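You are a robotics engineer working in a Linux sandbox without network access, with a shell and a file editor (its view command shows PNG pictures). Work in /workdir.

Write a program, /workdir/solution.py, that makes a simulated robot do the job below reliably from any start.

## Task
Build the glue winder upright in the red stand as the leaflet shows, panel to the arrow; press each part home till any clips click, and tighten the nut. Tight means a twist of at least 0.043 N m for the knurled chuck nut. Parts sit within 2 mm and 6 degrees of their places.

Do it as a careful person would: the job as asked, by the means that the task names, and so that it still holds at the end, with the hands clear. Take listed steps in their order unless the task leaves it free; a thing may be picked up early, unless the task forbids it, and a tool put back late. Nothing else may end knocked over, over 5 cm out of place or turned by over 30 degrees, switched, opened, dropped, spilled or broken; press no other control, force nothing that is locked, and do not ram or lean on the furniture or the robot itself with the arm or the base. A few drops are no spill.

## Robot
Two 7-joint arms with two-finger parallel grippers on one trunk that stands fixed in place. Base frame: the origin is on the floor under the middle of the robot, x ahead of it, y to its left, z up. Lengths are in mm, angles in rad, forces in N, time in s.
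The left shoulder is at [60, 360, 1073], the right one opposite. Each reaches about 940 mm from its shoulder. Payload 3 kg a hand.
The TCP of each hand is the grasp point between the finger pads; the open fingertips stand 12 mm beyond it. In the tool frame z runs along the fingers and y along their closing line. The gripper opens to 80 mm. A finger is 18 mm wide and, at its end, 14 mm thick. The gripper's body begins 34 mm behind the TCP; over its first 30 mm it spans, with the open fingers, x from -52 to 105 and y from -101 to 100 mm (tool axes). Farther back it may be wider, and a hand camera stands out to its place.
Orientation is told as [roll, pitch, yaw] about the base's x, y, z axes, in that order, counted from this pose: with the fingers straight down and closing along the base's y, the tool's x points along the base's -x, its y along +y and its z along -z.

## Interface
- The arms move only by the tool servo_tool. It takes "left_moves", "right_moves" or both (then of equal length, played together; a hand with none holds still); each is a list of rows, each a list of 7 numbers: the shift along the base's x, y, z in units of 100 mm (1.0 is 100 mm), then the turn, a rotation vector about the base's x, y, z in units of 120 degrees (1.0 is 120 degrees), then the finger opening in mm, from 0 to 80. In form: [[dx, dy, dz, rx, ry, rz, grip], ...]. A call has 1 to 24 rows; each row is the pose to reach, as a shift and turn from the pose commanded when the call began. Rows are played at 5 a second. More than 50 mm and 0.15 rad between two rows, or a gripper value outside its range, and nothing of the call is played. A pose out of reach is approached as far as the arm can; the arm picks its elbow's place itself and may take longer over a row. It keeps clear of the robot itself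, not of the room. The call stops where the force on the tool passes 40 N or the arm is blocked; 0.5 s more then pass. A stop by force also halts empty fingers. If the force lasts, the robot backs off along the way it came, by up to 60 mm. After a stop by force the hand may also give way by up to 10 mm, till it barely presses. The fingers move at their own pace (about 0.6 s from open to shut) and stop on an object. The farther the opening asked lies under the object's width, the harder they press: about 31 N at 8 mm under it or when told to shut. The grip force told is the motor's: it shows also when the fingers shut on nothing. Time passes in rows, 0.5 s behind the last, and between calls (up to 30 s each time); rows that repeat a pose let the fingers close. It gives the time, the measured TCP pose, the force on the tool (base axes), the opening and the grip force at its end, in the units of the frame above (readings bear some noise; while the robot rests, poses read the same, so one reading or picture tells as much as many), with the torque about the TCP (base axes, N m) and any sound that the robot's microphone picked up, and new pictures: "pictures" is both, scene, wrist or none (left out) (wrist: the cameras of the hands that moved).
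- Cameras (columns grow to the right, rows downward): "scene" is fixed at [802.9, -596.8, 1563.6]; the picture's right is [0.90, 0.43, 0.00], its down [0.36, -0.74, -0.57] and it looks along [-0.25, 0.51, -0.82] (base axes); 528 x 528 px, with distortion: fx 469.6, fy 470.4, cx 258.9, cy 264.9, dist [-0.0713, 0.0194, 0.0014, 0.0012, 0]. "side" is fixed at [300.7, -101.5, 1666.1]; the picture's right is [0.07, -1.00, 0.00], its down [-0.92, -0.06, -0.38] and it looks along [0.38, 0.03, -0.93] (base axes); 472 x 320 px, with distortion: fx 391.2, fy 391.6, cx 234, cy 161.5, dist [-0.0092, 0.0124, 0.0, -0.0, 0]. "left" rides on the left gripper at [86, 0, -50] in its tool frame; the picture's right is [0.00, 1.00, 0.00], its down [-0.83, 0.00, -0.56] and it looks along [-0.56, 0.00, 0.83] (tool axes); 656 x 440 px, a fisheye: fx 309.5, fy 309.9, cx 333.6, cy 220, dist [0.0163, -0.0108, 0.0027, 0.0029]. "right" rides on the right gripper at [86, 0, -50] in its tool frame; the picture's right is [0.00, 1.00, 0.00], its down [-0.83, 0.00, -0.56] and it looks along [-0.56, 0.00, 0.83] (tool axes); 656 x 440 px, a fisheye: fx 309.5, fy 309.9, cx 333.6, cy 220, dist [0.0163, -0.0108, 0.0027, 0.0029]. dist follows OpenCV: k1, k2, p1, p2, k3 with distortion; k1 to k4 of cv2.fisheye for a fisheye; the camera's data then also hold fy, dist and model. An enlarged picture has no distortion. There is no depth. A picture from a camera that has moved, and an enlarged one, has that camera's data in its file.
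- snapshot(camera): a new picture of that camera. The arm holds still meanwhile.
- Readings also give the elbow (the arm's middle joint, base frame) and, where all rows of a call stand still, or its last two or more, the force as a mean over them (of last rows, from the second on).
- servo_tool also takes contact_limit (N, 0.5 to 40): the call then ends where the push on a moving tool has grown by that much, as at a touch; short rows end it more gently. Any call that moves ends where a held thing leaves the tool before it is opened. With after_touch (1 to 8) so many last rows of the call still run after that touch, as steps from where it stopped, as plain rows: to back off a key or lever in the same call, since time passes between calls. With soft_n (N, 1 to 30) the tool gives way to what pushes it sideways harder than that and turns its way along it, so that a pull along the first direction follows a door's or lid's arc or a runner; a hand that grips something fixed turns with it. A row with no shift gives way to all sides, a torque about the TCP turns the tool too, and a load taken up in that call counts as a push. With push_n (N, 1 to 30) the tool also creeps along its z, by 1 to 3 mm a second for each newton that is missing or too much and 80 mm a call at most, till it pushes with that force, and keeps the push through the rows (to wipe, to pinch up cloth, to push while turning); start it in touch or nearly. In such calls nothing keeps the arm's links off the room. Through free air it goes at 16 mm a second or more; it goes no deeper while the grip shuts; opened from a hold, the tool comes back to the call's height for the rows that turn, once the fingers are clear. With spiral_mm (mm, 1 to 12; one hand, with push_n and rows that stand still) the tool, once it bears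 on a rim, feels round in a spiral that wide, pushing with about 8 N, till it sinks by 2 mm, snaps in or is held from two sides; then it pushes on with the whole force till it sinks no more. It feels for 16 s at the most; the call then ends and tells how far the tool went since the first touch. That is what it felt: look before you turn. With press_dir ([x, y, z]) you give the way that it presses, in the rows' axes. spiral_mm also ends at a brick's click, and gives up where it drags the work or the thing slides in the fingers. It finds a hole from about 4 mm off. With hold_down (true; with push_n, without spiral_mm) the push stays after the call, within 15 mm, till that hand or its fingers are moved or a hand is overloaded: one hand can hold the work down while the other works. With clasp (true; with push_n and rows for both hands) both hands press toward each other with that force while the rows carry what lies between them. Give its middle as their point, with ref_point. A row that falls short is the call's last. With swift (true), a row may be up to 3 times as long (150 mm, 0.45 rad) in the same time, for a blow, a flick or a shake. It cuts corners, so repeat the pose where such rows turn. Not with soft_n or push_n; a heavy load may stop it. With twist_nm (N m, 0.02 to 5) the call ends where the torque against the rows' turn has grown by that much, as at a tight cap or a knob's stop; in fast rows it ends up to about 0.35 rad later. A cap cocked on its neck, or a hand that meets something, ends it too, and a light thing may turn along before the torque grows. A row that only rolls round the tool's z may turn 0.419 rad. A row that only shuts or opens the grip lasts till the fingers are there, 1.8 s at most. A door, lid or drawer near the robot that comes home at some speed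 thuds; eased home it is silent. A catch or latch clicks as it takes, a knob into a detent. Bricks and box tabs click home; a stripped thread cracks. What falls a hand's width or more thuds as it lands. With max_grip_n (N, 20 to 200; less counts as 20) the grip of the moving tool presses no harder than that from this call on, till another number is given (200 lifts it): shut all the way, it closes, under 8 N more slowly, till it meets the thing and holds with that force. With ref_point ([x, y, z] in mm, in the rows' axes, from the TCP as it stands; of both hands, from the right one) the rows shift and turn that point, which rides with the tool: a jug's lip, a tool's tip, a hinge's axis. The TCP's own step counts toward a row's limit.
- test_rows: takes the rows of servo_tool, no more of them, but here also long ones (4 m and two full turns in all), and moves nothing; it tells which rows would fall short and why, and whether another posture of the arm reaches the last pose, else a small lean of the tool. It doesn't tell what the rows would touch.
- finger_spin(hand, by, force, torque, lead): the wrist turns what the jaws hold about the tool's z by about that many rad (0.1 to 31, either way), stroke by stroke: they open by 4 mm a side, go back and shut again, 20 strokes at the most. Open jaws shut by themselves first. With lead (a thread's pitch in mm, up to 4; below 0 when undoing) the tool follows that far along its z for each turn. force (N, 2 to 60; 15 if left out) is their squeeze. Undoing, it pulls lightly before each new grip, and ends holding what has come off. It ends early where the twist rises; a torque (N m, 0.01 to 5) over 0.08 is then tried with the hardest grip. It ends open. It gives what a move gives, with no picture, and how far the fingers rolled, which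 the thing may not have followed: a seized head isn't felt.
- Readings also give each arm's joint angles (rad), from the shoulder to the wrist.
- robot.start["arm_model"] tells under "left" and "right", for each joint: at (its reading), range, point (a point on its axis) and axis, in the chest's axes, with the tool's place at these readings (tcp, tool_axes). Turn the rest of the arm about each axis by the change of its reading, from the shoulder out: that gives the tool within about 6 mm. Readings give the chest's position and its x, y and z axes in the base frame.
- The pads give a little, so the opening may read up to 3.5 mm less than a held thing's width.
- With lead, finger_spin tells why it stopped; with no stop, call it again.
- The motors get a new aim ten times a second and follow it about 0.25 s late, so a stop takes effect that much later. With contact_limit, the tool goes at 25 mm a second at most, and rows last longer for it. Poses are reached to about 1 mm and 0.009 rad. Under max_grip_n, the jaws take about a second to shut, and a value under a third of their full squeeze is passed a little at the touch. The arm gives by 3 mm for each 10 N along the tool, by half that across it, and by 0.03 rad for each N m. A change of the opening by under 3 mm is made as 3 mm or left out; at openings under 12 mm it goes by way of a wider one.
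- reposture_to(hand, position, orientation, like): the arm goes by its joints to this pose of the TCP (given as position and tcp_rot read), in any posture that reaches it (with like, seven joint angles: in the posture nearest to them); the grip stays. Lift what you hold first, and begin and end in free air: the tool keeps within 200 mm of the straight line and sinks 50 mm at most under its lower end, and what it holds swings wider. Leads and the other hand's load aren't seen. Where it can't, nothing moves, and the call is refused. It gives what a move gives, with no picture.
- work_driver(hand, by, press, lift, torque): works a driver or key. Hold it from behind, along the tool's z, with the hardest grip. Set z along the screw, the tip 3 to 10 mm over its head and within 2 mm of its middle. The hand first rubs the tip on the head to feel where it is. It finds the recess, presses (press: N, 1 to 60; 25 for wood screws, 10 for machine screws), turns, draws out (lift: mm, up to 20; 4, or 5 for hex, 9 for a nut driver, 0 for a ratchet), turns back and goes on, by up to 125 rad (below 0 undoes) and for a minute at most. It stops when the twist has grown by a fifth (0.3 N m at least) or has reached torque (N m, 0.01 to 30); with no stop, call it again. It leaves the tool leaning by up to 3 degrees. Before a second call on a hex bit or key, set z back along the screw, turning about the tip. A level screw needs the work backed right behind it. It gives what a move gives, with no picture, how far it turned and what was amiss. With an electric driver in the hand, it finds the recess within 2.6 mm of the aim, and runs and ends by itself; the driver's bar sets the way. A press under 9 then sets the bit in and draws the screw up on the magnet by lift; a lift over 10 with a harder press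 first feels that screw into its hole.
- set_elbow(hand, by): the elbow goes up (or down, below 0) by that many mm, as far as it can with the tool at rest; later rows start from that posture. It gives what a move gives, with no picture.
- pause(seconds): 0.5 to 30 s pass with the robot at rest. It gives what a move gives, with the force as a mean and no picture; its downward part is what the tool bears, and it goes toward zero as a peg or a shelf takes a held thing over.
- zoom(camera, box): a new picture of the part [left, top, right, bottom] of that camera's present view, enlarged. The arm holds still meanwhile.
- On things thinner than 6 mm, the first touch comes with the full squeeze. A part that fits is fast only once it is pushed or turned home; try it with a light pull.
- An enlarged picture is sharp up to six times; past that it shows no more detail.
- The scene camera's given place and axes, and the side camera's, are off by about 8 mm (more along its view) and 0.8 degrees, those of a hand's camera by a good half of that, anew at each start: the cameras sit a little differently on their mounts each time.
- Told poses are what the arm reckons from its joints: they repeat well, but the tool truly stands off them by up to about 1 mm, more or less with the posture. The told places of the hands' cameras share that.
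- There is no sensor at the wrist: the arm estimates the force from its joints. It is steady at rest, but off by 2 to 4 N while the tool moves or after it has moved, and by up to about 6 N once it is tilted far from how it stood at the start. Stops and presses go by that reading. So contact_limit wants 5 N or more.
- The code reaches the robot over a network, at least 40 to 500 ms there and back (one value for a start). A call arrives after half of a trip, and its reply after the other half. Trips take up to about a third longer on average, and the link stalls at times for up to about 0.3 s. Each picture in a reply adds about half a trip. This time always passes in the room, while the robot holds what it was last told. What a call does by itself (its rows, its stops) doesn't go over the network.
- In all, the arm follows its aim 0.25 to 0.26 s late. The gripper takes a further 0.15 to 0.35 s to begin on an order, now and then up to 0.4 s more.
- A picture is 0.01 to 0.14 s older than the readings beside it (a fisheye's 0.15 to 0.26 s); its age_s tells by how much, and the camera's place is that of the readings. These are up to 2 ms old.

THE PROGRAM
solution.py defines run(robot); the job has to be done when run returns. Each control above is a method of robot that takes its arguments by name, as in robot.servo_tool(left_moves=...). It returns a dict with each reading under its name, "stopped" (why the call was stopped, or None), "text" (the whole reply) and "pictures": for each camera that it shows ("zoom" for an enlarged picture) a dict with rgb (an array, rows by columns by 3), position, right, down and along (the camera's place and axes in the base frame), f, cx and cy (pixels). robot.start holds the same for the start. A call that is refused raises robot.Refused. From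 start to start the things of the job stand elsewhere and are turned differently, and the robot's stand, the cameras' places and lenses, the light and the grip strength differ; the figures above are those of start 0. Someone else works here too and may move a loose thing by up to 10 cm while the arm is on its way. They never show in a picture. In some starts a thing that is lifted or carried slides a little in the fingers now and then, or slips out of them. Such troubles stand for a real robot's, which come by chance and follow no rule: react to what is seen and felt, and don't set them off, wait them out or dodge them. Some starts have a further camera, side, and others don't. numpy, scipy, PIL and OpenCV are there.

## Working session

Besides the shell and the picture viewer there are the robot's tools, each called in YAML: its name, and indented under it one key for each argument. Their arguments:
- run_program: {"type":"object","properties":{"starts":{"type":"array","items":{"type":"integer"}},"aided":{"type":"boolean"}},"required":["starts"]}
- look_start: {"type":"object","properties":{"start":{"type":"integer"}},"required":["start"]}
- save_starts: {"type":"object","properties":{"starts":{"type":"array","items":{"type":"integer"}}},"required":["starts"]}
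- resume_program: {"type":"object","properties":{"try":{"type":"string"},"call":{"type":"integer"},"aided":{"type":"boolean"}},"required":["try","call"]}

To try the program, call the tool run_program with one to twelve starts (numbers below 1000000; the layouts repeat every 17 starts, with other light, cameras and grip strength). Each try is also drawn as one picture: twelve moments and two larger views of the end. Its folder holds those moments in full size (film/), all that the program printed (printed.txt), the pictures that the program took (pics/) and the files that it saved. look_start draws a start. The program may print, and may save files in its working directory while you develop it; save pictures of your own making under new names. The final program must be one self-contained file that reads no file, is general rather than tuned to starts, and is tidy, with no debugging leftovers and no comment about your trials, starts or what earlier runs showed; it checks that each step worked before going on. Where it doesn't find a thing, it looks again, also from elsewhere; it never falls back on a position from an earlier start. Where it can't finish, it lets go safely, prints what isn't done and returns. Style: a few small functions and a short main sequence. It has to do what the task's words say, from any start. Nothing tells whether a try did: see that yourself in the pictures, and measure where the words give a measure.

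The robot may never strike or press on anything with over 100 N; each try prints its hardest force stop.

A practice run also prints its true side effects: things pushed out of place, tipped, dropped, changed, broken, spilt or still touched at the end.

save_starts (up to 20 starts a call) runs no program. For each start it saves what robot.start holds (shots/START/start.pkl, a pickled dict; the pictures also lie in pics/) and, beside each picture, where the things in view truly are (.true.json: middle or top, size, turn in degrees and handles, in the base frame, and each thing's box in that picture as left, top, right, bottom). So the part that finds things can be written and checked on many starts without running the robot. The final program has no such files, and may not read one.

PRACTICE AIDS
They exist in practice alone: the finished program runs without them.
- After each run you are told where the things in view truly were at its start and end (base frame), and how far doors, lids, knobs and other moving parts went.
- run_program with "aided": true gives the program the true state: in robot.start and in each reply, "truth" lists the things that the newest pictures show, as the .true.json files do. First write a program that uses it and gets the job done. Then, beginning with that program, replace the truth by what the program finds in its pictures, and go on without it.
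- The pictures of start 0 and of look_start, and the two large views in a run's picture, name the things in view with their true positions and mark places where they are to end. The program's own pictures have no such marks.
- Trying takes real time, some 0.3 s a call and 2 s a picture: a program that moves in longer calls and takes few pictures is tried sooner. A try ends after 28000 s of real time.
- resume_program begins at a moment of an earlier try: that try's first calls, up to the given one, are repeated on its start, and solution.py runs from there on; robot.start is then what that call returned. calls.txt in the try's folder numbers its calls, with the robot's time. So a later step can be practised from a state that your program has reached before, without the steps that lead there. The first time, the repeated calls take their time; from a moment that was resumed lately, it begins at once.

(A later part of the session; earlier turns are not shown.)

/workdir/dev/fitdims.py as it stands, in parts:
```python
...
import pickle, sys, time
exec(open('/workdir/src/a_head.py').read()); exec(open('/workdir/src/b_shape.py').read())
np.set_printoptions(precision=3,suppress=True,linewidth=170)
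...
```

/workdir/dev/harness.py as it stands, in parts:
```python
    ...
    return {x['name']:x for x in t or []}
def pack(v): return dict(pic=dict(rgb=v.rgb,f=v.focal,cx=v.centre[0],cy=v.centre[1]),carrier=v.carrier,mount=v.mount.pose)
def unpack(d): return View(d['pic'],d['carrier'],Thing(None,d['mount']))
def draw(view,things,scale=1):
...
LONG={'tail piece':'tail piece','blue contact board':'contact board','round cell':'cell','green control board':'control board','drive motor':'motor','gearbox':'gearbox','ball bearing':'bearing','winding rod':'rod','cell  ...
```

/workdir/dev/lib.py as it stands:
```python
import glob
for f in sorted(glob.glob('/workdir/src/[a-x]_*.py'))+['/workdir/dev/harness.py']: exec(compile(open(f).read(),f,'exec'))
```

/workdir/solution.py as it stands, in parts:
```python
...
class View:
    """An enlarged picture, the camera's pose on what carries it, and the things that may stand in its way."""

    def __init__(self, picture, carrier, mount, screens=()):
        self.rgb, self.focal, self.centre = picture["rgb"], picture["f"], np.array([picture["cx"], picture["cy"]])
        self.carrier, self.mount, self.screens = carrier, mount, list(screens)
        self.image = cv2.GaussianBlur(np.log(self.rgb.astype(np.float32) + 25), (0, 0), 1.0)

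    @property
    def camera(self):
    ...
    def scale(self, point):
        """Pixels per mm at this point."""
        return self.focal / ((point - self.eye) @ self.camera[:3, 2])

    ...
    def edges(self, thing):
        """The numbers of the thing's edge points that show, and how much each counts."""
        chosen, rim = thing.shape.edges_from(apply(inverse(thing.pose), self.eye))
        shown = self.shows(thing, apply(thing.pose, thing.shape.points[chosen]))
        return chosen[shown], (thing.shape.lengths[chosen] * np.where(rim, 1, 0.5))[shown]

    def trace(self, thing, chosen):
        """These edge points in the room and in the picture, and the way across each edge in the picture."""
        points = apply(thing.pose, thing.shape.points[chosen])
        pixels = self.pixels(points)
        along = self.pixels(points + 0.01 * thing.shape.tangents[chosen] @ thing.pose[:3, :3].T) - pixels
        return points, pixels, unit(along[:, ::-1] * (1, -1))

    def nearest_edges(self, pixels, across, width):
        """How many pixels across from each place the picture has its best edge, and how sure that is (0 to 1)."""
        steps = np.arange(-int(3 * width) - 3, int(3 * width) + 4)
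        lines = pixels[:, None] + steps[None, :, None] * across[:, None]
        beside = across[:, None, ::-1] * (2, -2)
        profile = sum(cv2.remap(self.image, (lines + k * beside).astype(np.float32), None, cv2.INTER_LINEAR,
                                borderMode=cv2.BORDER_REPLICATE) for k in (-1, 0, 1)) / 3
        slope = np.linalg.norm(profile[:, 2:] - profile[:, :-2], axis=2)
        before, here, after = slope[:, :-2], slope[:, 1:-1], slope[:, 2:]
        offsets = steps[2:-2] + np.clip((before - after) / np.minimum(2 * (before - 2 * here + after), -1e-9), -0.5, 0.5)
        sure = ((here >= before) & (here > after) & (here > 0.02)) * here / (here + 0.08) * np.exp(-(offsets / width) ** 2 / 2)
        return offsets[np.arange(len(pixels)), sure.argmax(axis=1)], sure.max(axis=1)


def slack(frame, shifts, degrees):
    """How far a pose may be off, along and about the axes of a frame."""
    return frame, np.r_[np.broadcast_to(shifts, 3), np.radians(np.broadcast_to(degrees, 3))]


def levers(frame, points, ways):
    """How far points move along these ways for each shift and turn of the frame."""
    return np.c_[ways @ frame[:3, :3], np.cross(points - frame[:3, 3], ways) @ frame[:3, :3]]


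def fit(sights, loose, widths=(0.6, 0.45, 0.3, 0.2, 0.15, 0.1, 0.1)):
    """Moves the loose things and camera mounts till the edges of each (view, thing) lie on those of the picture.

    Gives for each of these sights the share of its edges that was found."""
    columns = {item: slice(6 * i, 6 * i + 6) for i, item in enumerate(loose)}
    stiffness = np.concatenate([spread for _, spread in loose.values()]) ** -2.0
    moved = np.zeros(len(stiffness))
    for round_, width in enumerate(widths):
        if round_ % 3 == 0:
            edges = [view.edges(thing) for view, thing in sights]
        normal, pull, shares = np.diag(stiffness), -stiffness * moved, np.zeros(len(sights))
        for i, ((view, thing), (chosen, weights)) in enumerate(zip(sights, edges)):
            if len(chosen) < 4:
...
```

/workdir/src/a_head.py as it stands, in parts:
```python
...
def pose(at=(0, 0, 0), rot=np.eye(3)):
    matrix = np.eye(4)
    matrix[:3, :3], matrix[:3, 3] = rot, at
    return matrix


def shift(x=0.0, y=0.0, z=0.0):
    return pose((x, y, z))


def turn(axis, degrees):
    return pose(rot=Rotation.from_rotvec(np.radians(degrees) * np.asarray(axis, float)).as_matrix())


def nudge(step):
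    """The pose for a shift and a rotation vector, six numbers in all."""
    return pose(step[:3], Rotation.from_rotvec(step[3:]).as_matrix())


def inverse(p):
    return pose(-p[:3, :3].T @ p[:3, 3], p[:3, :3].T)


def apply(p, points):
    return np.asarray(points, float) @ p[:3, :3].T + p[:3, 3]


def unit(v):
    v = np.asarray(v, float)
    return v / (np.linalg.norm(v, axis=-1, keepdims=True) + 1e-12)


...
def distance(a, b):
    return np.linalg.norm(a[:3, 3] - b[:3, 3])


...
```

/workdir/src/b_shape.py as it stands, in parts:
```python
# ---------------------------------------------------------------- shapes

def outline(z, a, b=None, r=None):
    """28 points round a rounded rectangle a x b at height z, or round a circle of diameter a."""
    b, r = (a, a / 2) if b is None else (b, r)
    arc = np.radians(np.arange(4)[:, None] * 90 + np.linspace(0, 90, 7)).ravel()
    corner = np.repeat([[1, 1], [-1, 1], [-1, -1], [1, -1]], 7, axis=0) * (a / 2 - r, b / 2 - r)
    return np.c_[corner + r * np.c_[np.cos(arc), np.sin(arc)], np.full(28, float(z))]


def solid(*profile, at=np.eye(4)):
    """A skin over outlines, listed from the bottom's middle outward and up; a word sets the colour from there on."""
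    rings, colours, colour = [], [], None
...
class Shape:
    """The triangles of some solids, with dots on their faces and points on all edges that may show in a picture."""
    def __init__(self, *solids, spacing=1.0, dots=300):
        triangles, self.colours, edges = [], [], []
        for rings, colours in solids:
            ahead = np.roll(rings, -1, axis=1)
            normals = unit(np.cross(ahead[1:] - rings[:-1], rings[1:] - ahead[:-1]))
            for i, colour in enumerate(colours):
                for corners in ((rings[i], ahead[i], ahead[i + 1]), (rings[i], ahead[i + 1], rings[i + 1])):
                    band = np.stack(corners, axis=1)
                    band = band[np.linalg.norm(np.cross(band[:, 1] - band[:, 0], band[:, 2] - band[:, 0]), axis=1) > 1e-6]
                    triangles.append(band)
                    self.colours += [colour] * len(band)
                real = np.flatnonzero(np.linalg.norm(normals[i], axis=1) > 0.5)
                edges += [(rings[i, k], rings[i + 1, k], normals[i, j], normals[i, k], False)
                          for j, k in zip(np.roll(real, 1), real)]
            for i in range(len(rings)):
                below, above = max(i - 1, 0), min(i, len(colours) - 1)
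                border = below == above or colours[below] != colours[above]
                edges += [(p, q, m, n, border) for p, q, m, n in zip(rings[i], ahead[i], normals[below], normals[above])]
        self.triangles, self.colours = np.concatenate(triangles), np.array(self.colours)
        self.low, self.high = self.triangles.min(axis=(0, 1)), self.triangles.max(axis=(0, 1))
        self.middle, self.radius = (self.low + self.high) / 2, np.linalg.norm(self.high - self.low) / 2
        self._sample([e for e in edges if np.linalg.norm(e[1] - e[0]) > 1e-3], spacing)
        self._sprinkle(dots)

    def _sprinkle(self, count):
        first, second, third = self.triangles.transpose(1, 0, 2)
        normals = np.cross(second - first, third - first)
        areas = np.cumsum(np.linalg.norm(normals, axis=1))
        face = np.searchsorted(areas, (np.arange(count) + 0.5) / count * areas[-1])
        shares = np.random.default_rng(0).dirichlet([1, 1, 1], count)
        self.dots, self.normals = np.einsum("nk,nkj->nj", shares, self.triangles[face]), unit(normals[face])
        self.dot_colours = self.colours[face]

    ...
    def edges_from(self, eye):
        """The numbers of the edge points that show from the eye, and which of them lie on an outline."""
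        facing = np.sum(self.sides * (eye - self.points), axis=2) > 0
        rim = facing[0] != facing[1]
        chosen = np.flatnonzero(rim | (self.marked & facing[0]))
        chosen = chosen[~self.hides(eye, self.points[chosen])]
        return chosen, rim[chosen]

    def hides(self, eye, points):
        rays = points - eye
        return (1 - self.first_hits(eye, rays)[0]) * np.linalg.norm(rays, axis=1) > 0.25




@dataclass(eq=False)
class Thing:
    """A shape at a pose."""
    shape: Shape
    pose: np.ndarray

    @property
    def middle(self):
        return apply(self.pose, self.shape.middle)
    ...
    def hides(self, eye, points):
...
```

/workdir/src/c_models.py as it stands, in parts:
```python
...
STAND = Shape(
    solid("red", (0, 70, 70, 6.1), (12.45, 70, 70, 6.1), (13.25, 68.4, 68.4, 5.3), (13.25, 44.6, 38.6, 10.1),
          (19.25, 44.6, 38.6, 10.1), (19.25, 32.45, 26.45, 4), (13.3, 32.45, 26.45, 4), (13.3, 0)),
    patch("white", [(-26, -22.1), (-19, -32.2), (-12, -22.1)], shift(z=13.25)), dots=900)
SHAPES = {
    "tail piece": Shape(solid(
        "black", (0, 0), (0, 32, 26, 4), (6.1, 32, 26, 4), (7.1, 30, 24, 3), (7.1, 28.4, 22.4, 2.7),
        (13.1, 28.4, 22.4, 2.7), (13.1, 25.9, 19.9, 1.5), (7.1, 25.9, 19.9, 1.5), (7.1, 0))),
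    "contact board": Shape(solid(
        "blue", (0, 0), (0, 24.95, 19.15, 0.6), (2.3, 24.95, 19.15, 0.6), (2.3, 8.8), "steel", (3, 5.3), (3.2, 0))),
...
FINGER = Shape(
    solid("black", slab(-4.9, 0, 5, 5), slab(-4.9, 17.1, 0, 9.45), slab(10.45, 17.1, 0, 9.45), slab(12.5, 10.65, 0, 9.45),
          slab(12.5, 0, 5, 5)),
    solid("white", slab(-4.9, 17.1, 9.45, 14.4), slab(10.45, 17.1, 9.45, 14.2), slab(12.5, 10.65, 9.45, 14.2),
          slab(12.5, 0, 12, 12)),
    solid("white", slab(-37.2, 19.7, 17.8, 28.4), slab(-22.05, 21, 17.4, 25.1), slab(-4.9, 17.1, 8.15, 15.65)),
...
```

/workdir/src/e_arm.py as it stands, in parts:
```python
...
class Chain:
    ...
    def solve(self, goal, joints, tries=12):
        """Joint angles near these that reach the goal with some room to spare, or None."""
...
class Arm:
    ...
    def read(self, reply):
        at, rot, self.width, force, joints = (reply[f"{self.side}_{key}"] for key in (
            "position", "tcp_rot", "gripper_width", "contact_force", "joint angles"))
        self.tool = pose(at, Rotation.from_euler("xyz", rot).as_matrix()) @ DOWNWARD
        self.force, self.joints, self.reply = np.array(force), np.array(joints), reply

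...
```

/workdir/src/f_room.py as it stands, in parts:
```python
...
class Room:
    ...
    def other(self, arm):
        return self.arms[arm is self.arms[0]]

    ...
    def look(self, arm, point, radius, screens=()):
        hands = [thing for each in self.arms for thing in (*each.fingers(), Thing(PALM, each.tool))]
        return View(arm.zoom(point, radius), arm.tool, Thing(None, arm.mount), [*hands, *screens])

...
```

```bash
cd /workdir && python3 - <<'E'
s=open('src/b_shape.py').read()
s=s.replace('''        chosen = chosen[~self.hides(eye, self.points[chosen])]
        return chosen, rim[chosen]
''','''        chosen = chosen[~self.hides(eye, self.points[chosen])]
        return chosen, self.lengths[chosen] * np.where(rim[chosen], 1, 0.5)

    def dots_from(self, eye):
        chosen = np.flatnonzero(np.sum(unit(eye - self.dots) * self.normals, axis=1) > 0.2)
        return chosen[~self.hides(eye, self.dots[chosen])]

    def sketch_from(self, eye):
        """Fewer edge points with their weights, and dots, as they show from about there; kept for the next time."""
        away = np.linalg.norm(eye - self.middle)
        key = (*np.round(7 * (eye - self.middle) / away), np.round(np.log(away)))
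        if key not in self.sketches:
            chosen, weights = self.edges_from(eye)
            shares = np.searchsorted(np.cumsum(weights), (np.arange(160) + 0.5) / 160 * weights.sum())
            kept, counts = np.unique(chosen[shares], return_counts=True)
            self.sketches[key] = kept, counts, self.dots_from(eye)
        return self.sketches[key]
''')
s=s.replace('''"""The numbers of the edge points that show from the eye, and which of them lie on an outline."""''','''"""The numbers of the edge points that show from the eye, and how much each counts."""''')
s=s.replace('''        self._sprinkle(dots)
''','''        self._sprinkle(dots)
        self.sketches = {}
''')
s=s.replace('''        self.dot_colours = self.colours[face]''','''        self.dot_colours = np.array([list(COLOURS).index(colour) for colour in self.colours[face]])''')
s=s.replace('''# ---------------------------------------------------------------- shapes
''','''# ---------------------------------------------------------------- shapes

# The ranges of hue (degrees), saturation and brightness in which each colour may show.
COLOURS = {
    "red": ((-12, 12), (0.3, 1), (0.15, 1)), "copper": ((10, 32), (0.24, 1), (0.2, 1)),
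    "orange": ((17, 35), (0.33, 1), (0.12, 1)), "gold": ((38, 62), (0.26, 1), (0.12, 1)),
    "green": ((125, 180), (0.25, 1), (0.08, 1)), "blue": ((212, 232), (0.45, 1), (0.22, 1)),
    "black": ((-30, 330), (0, 0.5), (0, 0.33)), "white": ((-30, 330), (0, 0.15), (0.42, 1)),
    "steel": ((-30, 330), (0, 0.38), (0.3, 1)),
}

''')
open('src/b_shape.py','w').write(s)
s=open('src/c_models.py').read().replace('"grey"','"steel"')
s+='''
HOLDER = solid("steel", (0, 13), (24, 13), (24, 3))
ROD_IN_HOLDER = Shape(HOLDER, solid("steel", (24, 1.86), (94.2, 1.86), (94.2, 0)))
LEAFLET = Shape(solid("white", (-2, 0), (-2, 420, 326, 0), (0, 420, 326, 0), (0, 0), at=turn(X, 54) @ shift(y=163)),
                spacing=8, dots=1500)
'''
open('src/c_models.py','w').write(s)
E
cat > src/d_vision.py <<'E'


# ---------------------------------------------------------------- seeing

SLANTS = 8


def colour_maps(rgb):
    """For each colour, how well each pixel agrees with it, from 0 to 1."""
    hue, saturation, brightness = cv2.split(cv2.cvtColor(np.clip(rgb / 255, 0, 1), cv2.COLOR_RGB2HSV))
    channels = ((hue + 30) % 360 - 30, 8), (saturation, 0.12), (brightness, 0.08)
    return [np.prod([np.clip(1 + np.minimum(values - low, high - values) / soft, 0, 1)
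                     for (values, soft), (low, high) in zip(channels, ranges)], axis=0) for ranges in COLOURS.values()]


def edge_maps(image):
    """For each slant, how clearly an edge of that slant passes by each pixel, from 0 to 1."""
    right, down = cv2.Sobel(image, -1, 1, 0) / 8, cv2.Sobel(image, -1, 0, 1) / 8
    slants = np.arange(SLANTS, dtype=np.float32) * np.pi / SLANTS
    slopes = np.array([np.linalg.norm(right * np.cos(a) + down * np.sin(a), axis=2) for a in slants])
    edges = np.maximum(slopes - 1.5 * np.roll(slopes, SLANTS // 2, axis=0) - 0.004, 0) / (slopes + 0.03)
    return [cv2.GaussianBlur(each, (0, 0), 0.8) for each in edges]


class View:
    """An enlarged picture, the camera's pose on what carries it, and the things that may stand in its way."""

    def __init__(self, picture, carrier, mount, screens=()):
        self.focal, self.centre = picture["f"], np.array([picture["cx"], picture["cy"]])
        self.carrier, self.mount, self.screens = carrier, Thing(None, mount), list(screens)
        self.image = cv2.GaussianBlur(np.log(picture["rgb"].astype(np.float32) + 25), (0, 0), 1.0)
        self.maps = {}

    @property
    def camera(self):
        return self.carrier @ self.mount.pose

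    @property
    def eye(self):
        return self.camera[:3, 3]

    def pixels(self, points):
        local = apply(inverse(self.camera), points)
        return local[..., :2] / np.maximum(local[..., 2:], 1) * self.focal + self.centre

    def point_at(self, pixel, height):
        ray = self.camera[:3, :3] @ np.r_[(pixel - self.centre) / self.focal, 1]
        return self.eye + ray * (height - self.eye[2]) / min(ray[2], -0.05)

    def scale(self, point):
        """Pixels per mm at this point."""
        return self.focal / max((point - self.eye) @ self.camera[:3, 2], 1)

    def shows(self, points, thing=None):
        """Which of these points (of the thing) lie in the picture with nothing in their way."""
        pixels = self.pixels(points)
        shown = np.all((pixels > 4) & (pixels < np.array(self.image.shape[1::-1]) - 5), axis=1)
        for screen in self.screens:
            if thing is None or screen.shape is not thing.shape:
                shown[shown] = ~screen.hides(self.eye, points[shown])
        return shown

    def edges(self, thing):
        """The numbers of the thing's edge points that show, and how much each counts."""
        chosen, weights = thing.shape.edges_from(apply(inverse(thing.pose), self.eye))
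        shown = self.shows(apply(thing.pose, thing.shape.points[chosen]), thing)
        return chosen[shown], weights[shown]

    def trace(self, thing, chosen):
        """These edge points in the room and in the picture, and the way across each edge in the picture."""
        points = apply(thing.pose, thing.shape.points[chosen])
        pixels = self.pixels(points)
        along = self.pixels(points + 0.01 * thing.shape.tangents[chosen] @ thing.pose[:3, :3].T) - pixels
        return points, pixels, unit(along[:, ::-1] * (1, -1))

    def nearest_edges(self, pixels, across, width):
        """How many pixels across from each place the picture has its best edge, and how sure that is (0 to 1)."""
        steps = np.arange(-int(3 * width) - 3, int(3 * width) + 4)
        lines = pixels[:, None] + steps[None, :, None] * across[:, None]
        beside = across[:, None, ::-1] * (2, -2)
        profile = sum(cv2.remap(self.image, (lines + k * beside).astype(np.float32), None, cv2.INTER_LINEAR,
                                borderMode=cv2.BORDER_REPLICATE) for k in (-1, 0, 1)) / 3
        slope = np.linalg.norm(profile[:, 2:] - profile[:, :-2], axis=2)
        before, here, after = slope[:, :-2], slope[:, 1:-1], slope[:, 2:]
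        offsets = steps[2:-2] + np.clip((before - after) / np.minimum(2 * (before - 2 * here + after), -1e-9), -0.5, 0.5)
        peaks = (here >= before) & (here > after) & (here > 0.02)
        sure = peaks * here / (here + 0.08) * np.exp(-(offsets / width) ** 2 / 2)
        return offsets[np.arange(len(pixels)), sure.argmax(axis=1)], sure.max(axis=1)

    def evidence(self, grain):
        """The edge and colour maps of the picture, shrunk by about this many pixels to one, and the exact factor."""
        shrink = min(1.0, 1.5 ** -np.round(np.log(grain) / np.log(1.5)))
        if shrink not in self.maps:
            small = cv2.resize(self.image, None, fx=shrink, fy=shrink, interpolation=cv2.INTER_AREA)
            self.maps[shrink] = (np.array(edge_maps(small) + colour_maps(np.exp(small) - 25)) * 255).astype(np.uint8)
        return self.maps[shrink], shrink

    def colour_dots(self, thing, chosen):
        """The pixels, maps and weights of those of these dots that show; each colour counts about the same."""
        points = apply(thing.pose, thing.shape.dots[chosen])
        shown = self.shows(points, thing)
        colours = thing.shape.dot_colours[chosen][shown]
        weights = 1 / (np.bincount(colours, minlength=1)[colours] + 3)
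        return self.pixels(points[shown]), SLANTS + colours, weights / max(weights.sum(), 1e-9)

    def colour_share(self, thing):
        """How well the picture has the thing's colours where they belong, from 0 to 1."""
        pixels, layers, weights = self.colour_dots(thing, thing.shape.dots_from(apply(inverse(thing.pose), self.eye)))
        if not len(pixels):
            return 0.0
        rgb = np.exp(self.image[tuple(np.round(pixels[:, ::-1]).astype(int).T)]) - 25
        return np.array(colour_maps(rgb[None]))[layers - SLANTS, 0, np.arange(len(rgb))] @ weights

    def match(self, thing, reach, grain=0.35):
        """How well the thing fits the picture at best when shifted by up to reach (mm), and that shift in pixels."""
        chosen, counts, dots = thing.shape.sketch_from(apply(inverse(thing.pose), self.eye))
        points, pixels, across = self.trace(thing, chosen)
        shown = self.shows(points, thing)
        if shown.sum() < 6:
            return 0.0, np.zeros(2)
        slants = np.round(np.arctan2(across[:, 1], across[:, 0]) / np.pi * SLANTS).astype(int) % SLANTS
        dot_pixels, dot_layers, dot_weights = self.colour_dots(thing, dots)
        scale = self.scale(thing.middle)
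        maps, shrink = self.evidence(grain * scale)
        span = int(reach * scale * shrink) + 1
        cells = np.round((np.r_[pixels[shown], dot_pixels] + 0.5) * shrink - 0.5).astype(int)[:, ::-1]
        low, high = cells.min(axis=0) - span, cells.max(axis=0) + span + 1
        piece = np.pad(maps[:, max(low[0], 0):high[0], max(low[1], 0):high[1]],
                       [(0, 0), *np.maximum(np.c_[-low, high - maps.shape[1:]], 0)])
        windows = np.lib.stride_tricks.sliding_window_view(piece, (2 * span + 1, 2 * span + 1), axis=(1, 2))
        windows = windows[(np.r_[slants[shown], dot_layers], *(cells - low - span).T)]
        edges = np.einsum("n,nij->ij", (counts[shown] / counts[shown].sum()).astype(np.float32), windows[:shown.sum()])
        colours = np.einsum("n,nij->ij", dot_weights.astype(np.float32), windows[shown.sum():])
        scores = edges / 255 * (0.3 + 0.7 * colours / 255)
        best = np.unravel_index(scores.argmax(), scores.shape)
        return scores[best], (np.array(best[::-1]) - span) / shrink


def slack(frame, shifts, degrees):
    """How far a pose may be off, along and about the axes of a frame."""
    return frame, np.r_[np.broadcast_to(shifts, 3), np.radians(np.broadcast_to(degrees, 3))]


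def levers(frame, points, ways):
    """How far points move along these ways for each shift and turn of the frame."""
    return np.c_[ways @ frame[:3, :3], np.cross(points - frame[:3, 3], ways) @ frame[:3, :3]]


def fit(sights, loose, reaches=(), widths=(0.5, 0.4, 0.3, 0.2, 0.15, 0.1, 0.1)):
    """Moves the loose things and camera mounts till the edges of each (view, thing) lie on those of the picture.

    First each thing is matched as a whole within the reaches, then edge by edge within the widths.
    Gives for each sight the share of its edges that was found, or nan where it hardly shows."""
    columns = {item: slice(6 * i, 6 * i + 6) for i, item in enumerate(loose)}
    stiffness = np.concatenate([spread for _, spread in loose.values()]) ** -2.0
    moved = np.zeros(len(stiffness))
    for round_, width in enumerate((*reaches, *widths), -len(reaches)):
        if round_ in (-len(reaches), 0, 4):
            edges = [view.edges(thing) for view, thing in sights]
        normal, pull, shares = np.diag(stiffness), -stiffness * moved, np.full(len(sights), np.nan)
        for i, ((view, thing), (chosen, weights)) in enumerate(zip(sights, edges)):
            if len(chosen) < 6:
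                continue
            points, pixels, across = view.trace(thing, chosen)
            scale = view.scale(points.mean(axis=0))
            if round_ < 0:
                score, offset = view.match(thing, width, max(0.35, width / 25))
                reach, offsets, sure = 1.5 * scale, across @ offset, np.full(len(chosen), score ** 2)
            else:
                reach = max(width * scale, 0.7)
                offsets, sure = view.nearest_edges(pixels, across, reach)
            ways = np.c_[across, -np.sum(across * (pixels - view.centre), axis=1) / view.focal] @ view.camera[:3, :3].T
            slopes = np.zeros((len(chosen), len(moved)))
            if thing in loose:
                slopes[:, columns[thing]] = levers(loose[thing][0], points, ways)
            if view.mount in loose:
                slopes[:, columns[view.mount]] = -levers(view.carrier @ loose[view.mount][0], points, ways)
            weighted = slopes.T * sure * weights * (scale / (2 * reach)) ** 2
            normal, pull = normal + weighted @ slopes, pull + weighted @ offsets / scale
            shares[i] = sure @ weights / weights.sum()
        step = np.linalg.solve(normal, pull)
        moved += step
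        for item, (frame, _) in loose.items():
            item.pose = frame @ nudge(step[columns[item]]) @ inverse(frame) @ item.pose
    return shares
E
cat > src/d_wsearch.py <<'E'


# ---------------------------------------------------------------- finding things

UPRIGHT, UPSIDE_DOWN, ON_FRONT, ON_BACK, ON_SIDE = np.eye(4), turn(X, 180), turn(X, 90), turn(X, -90), turn(Y, 90)


def resting(shape, rest, yaw, at):
    """The shape with its weight over the point and its lowest spot at that height."""
    dots = apply(turn(Z, yaw) @ rest, shape.dots)
    return Thing(shape, shift(*(at - np.r_[dots[:, :2].mean(axis=0), dots[:, 2].min()])) @ turn(Z, yaw) @ rest)


def likely_places(view, shape, colour, height, count):
    """Points at this height where the picture has the colour and edges that run in more than one direction."""
    size = np.clip(np.linalg.norm(shape.dots.std(axis=0)) / 2, 3, 14)
    scale = view.scale(view.point_at(np.array(view.image.shape[1::-1]) / 2, height))
    maps, shrink = view.evidence(0.7 * scale)
    blurred = np.array([cv2.GaussianBlur(np.float32(each) / 255, (0, 0), size * scale * shrink)
                        for each in (*maps[:SLANTS], maps[SLANTS + list(COLOURS).index(colour)])])
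    heat = np.minimum(blurred[:SLANTS // 2], blurred[SLANTS // 2:SLANTS]).mean(axis=0) * np.minimum(blurred[-1] * 8, 1)
    peaks = np.argwhere((heat == cv2.dilate(heat, np.ones((9, 9)))) & (heat > 0.012))
    places = [view.point_at((peak[::-1] + 0.5) / shrink, height) for peak in peaks[np.argsort(-heat[tuple(peaks.T)])]]
    return [place for place in places if view.shows(place[None])[0]][:count]


def best_at(view, shape, rests, yaws, foot):
    """The best match of the shape, in any of these rests and yaws, near a point of what it stands on."""
    size = np.linalg.norm(shape.dots.std(axis=0))
    best = 0.0, None
    for rest in rests:
        middle = view.point_at(view.pixels(foot), foot[2] + resting(shape, rest, 0, 0 * Z).dots[:, 2].mean())
        for yaw in yaws(rest):
            thing = resting(shape, rest, yaw, np.r_[middle[:2], foot[2]])
            score, offset = view.match(thing, 3 + size, np.clip(size / 20, 0.5, 1.5))
            if score > best[0]:
                thing.pose[:3, 3] += view.point_at(view.pixels(thing.middle) + offset, thing.middle[2]) - thing.middle
                best = score, thing
    return best


def confirm(thing, views, play=(3, 3, 8), lean=6):
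    """Fits the thing to all views that show it, the first one first, and tells how well it shows in them."""
    def loose():
        return {thing: slack(pose(thing.middle), play, (lean, lean, 6))}

    fit([(views[0], thing)], loose(), widths=(1.2, 0.8, 0.6, 0.4))
    views = [view for view in views if view.shows(thing.dots[::5], thing).mean() > 0.7]
    if not views:
        return 0.0
    cameras = {view.mount: slack(view.mount.pose, 0.5, 0.05) for view in views}
    shares = fit([(view, thing) for view in views], {**loose(), **cameras}, (np.max(play), 2))
    for mount, (was, _) in cameras.items():
        mount.pose = was
    return np.mean(np.nan_to_num(shares) * [view.colour_share(thing) for view in views])


def search(views, shape, colour, rests, yaws, height, allowed=lambda point: True):
    """The likeliest poses of the shape in these views, each with its score, the best first."""
    matches = [(*best_at(view, shape, rests, yaws, place), view) for view in views
               for place in [place for place in likely_places(view, shape, colour, height, 12) if allowed(place)][:5]]
    found = []
    for score, thing, view in sorted(matches, key=lambda match: -match[0])[:8]:
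        if score > 0.15 and not any(good > 0.42 and distance(thing.pose, other.pose) < 12 for good, other in found):
            found.append((confirm(thing, [view] + [other for other in views if other is not view]), thing))
    return sorted(found, key=lambda pair: -pair[0])
E
python3 - <<'E'
s=open('/workdir/dev/harness.py').read()
s=s.replace("def pack(v): return dict(pic=dict(rgb=v.rgb,","""_vi=View.__init__
def _init(s,picture,*a,**k): _vi(s,picture,*a,**k); s.rgb=picture['rgb']
View.__init__=_init
def pack(v): return dict(pic=dict(rgb=v.rgb,""").replace("Thing(None,d['mount'])","d['mount']")
open('/workdir/dev/harness.py','w').write(s)
s=open('/workdir/src/f_room.py').read().replace("Thing(None, arm.mount)","arm.mount")
open('/workdir/src/f_room.py','w').write(s)
E
cat > dev/det1.py <<'E'
import os; os.environ['OPENBLAS_NUM_THREADS']='1'
exec(open('/workdir/dev/lib.py').read()); cv2.setNumThreads(1)
res=pickle.load(open('dev/cal1.pkl','rb'))
KEY={'tail piece':'black','contact board':'blue','cell sleeve':'white','cell':'green','control board':'green','motor mount':'orange','motor':'steel','gearbox':'gold','bearing':'blue','housing':'steel','nose piece':'black','chuck body':'gold','collet':'copper','rod':'steel','nut':'blue'}
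ROUND=('cell','bearing','chuck body','collet','rod','nut')
RESTS={'cell sleeve':[ON_FRONT],'housing':[ON_FRONT],'chuck body':[ON_FRONT],'cell':[UPRIGHT,ON_FRONT]}
for k in sys.argv[1:]:
    f=f'runs/010_start{k}/survey.pkl'; o=pickle.load(open(f,'rb')); S=res[f,'right'][1]; views=[]
    for s,c,d in o['tiles']:
        v=unpack(d); v.mount.pose=res[f,s][0]; v.screens=[Thing(FINGER,v.carrier@turn(Z,a)@shift(y=40)) for a in(0,180)]+[Thing(STAND,S)]; views.append(v)
    T={LONG[n]:t for n,t in o['truth'].items() if n in LONG}; t0=time.time(); print(f)
    def allowed(p):
        q=apply(inverse(S),p); return abs(q[0])<340 and -260<q[1]<200
    for n,shape in SHAPES.items():
        t1=time.time(); step=360/np.ceil(np.clip(shape.radius,12,36)*2)
        yaws=lambda rest:[0] if n in ROUND and abs(rest[2,2])>.5 else np.arange(0,180 if abs(rest[2,2])>.5 else 360,step)
        if n=='rod': shape=ROD_IN_HOLDER
        found=search(views,shape,KEY[n],RESTS.get(n,[UPRIGHT]),yaws,744,allowed)
        c=np.array(T[n]['centre']); good=[(s,t) for s,t in found if np.linalg.norm(t.middle-c)<10]; bad=[(s,t) for s,t in found if np.linalg.norm(t.middle-c)>=10]
        near=lambda t:min(T,key=lambda m:np.linalg.norm(np.array(T[m]['centre'])-t.middle))
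        g=good[0][0] if good else 0; b=bad[0][0] if bad else 0
        print('  %-14s true %.2f false %.2f'%(n,g,b),good[0][1].middle-c if good else '', (near(bad[0][1]),int(np.linalg.norm(np.array(T[near(bad[0][1])]['centre'])-bad[0][1].middle))) if bad else '','%.1fs'%(time.time()-t1),'<<<<' if g<b+.08 else '')
E
python3 dev/det1.py 18 > /tmp/a.txt & python3 dev/det1.py 22 > /tmp/b.txt; wait; cat /tmp/a.txt /tmp/b.txt
```

```text
runs/010_start18/survey.pkl
  tail piece     true 0.51 false 0.00 [-0.68  0.81 -1.37]  2.9s 
  contact board  true 0.60 false 0.00 [-1.13 -0.13 -0.8 ]  1.2s 
  cell sleeve    true 0.46 false 0.28 [-0.3   0.38 -1.19] ('rod', 220) 3.5s 
  cell           true 0.59 false 0.00 [ 0.34 -0.25 -0.8 ]  1.1s 
  control board  true 0.54 false 0.00 [-1.02  0.3  -1.44]  0.7s 
  motor mount    true 0.66 false 0.00 [-0.3   0.18 -0.97]  0.7s 
  motor          true 0.39 false 0.14 [-0.53  0.12 -1.84] ('housing', 176) 1.6s 
  gearbox        true 0.54 false 0.14 [-0.78  0.48 -0.65] ('chuck body', 15) 0.9s 
  bearing        true 0.43 false 0.11 [ 0.04  0.93 -2.22] ('tail piece', 56) 0.3s 
  housing        true 0.28 false 0.17 [-1.84  0.42 -1.57] ('housing', 16) 6.4s 
  nose piece     true 0.61 false 0.21 [ 0.06  0.79 -4.07] ('tail piece', 5) 1.8s 
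  chuck body     true 0.50 false 0.31 [-0.81  0.53 -2.21] ('gearbox', 14) 1.0s 
  collet         true 0.45 false 0.16 [-1.56  0.14 -0.43] ('motor mount', 10) 0.3s 
  rod            true 0.00 false 0.25  ('contact board', 115) 0.9s <<<<
  nut            true 0.63 false 0.26 [-0.96  0.33 -2.54] ('contact board', 6) 0.4s 
runs/010_start22/survey.pkl
  tail piece     true 0.42 false 0.13 [ 0.62 -0.46 -1.12] ('housing', 45) 3.4s 
  contact board  true 0.46 false 0.25 [ 0.22 -1.04 -0.89] ('gearbox', 59) 1.4s 
  cell sleeve    true 0.30 false 0.15 [ 0.68 -0.94 -0.98] ('collet', 177) 3.4s 
  cell           true 0.55 false 0.16 [ 0.94 -1.15 -3.33] ('control board', 6) 0.9s 
  control board  true 0.58 false 0.11 [ 0.47 -1.02 -1.7 ] ('cell', 13) 0.5s 
  motor mount    true 0.66 false 0.00 [ 0.25 -0.97 -1.46]  0.6s 
  motor          true 0.40 false 0.25 [-0.28 -0.63 -0.28] ('gearbox', 12) 1.5s 
  gearbox        true 0.55 false 0.06 [-0.23 -0.54 -1.13] ('motor mount', 16) 0.9s 
  bearing        true 0.44 false 0.10 [ 0.09 -0.74 -0.86] ('nose piece', 4) 0.3s 
  housing        true 0.22 false 0.23 [-3.43  2.46 -0.13] ('collet', 147) 5.7s <<<<
  nose piece     true 0.62 false 0.19 [ 1.67  0.14 -2.66] ('tail piece', 5) 1.8s 
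  chuck body     true 0.48 false 0.13 [-0.08 -0.3  -0.92] ('gearbox', 19) 1.1s 
  collet         true 0.36 false 0.16 [-0.51 -1.05 -0.08] ('motor mount', 7) 0.4s 
  rod            true 0.67 false 0.16 [ 0.49 -0.98 -2.45] ('housing', 51) 0.9s 
  nut            true 0.67 false 0.25 [ 0.05 -0.48 -1.36] ('collet', 165) 0.4s 
```

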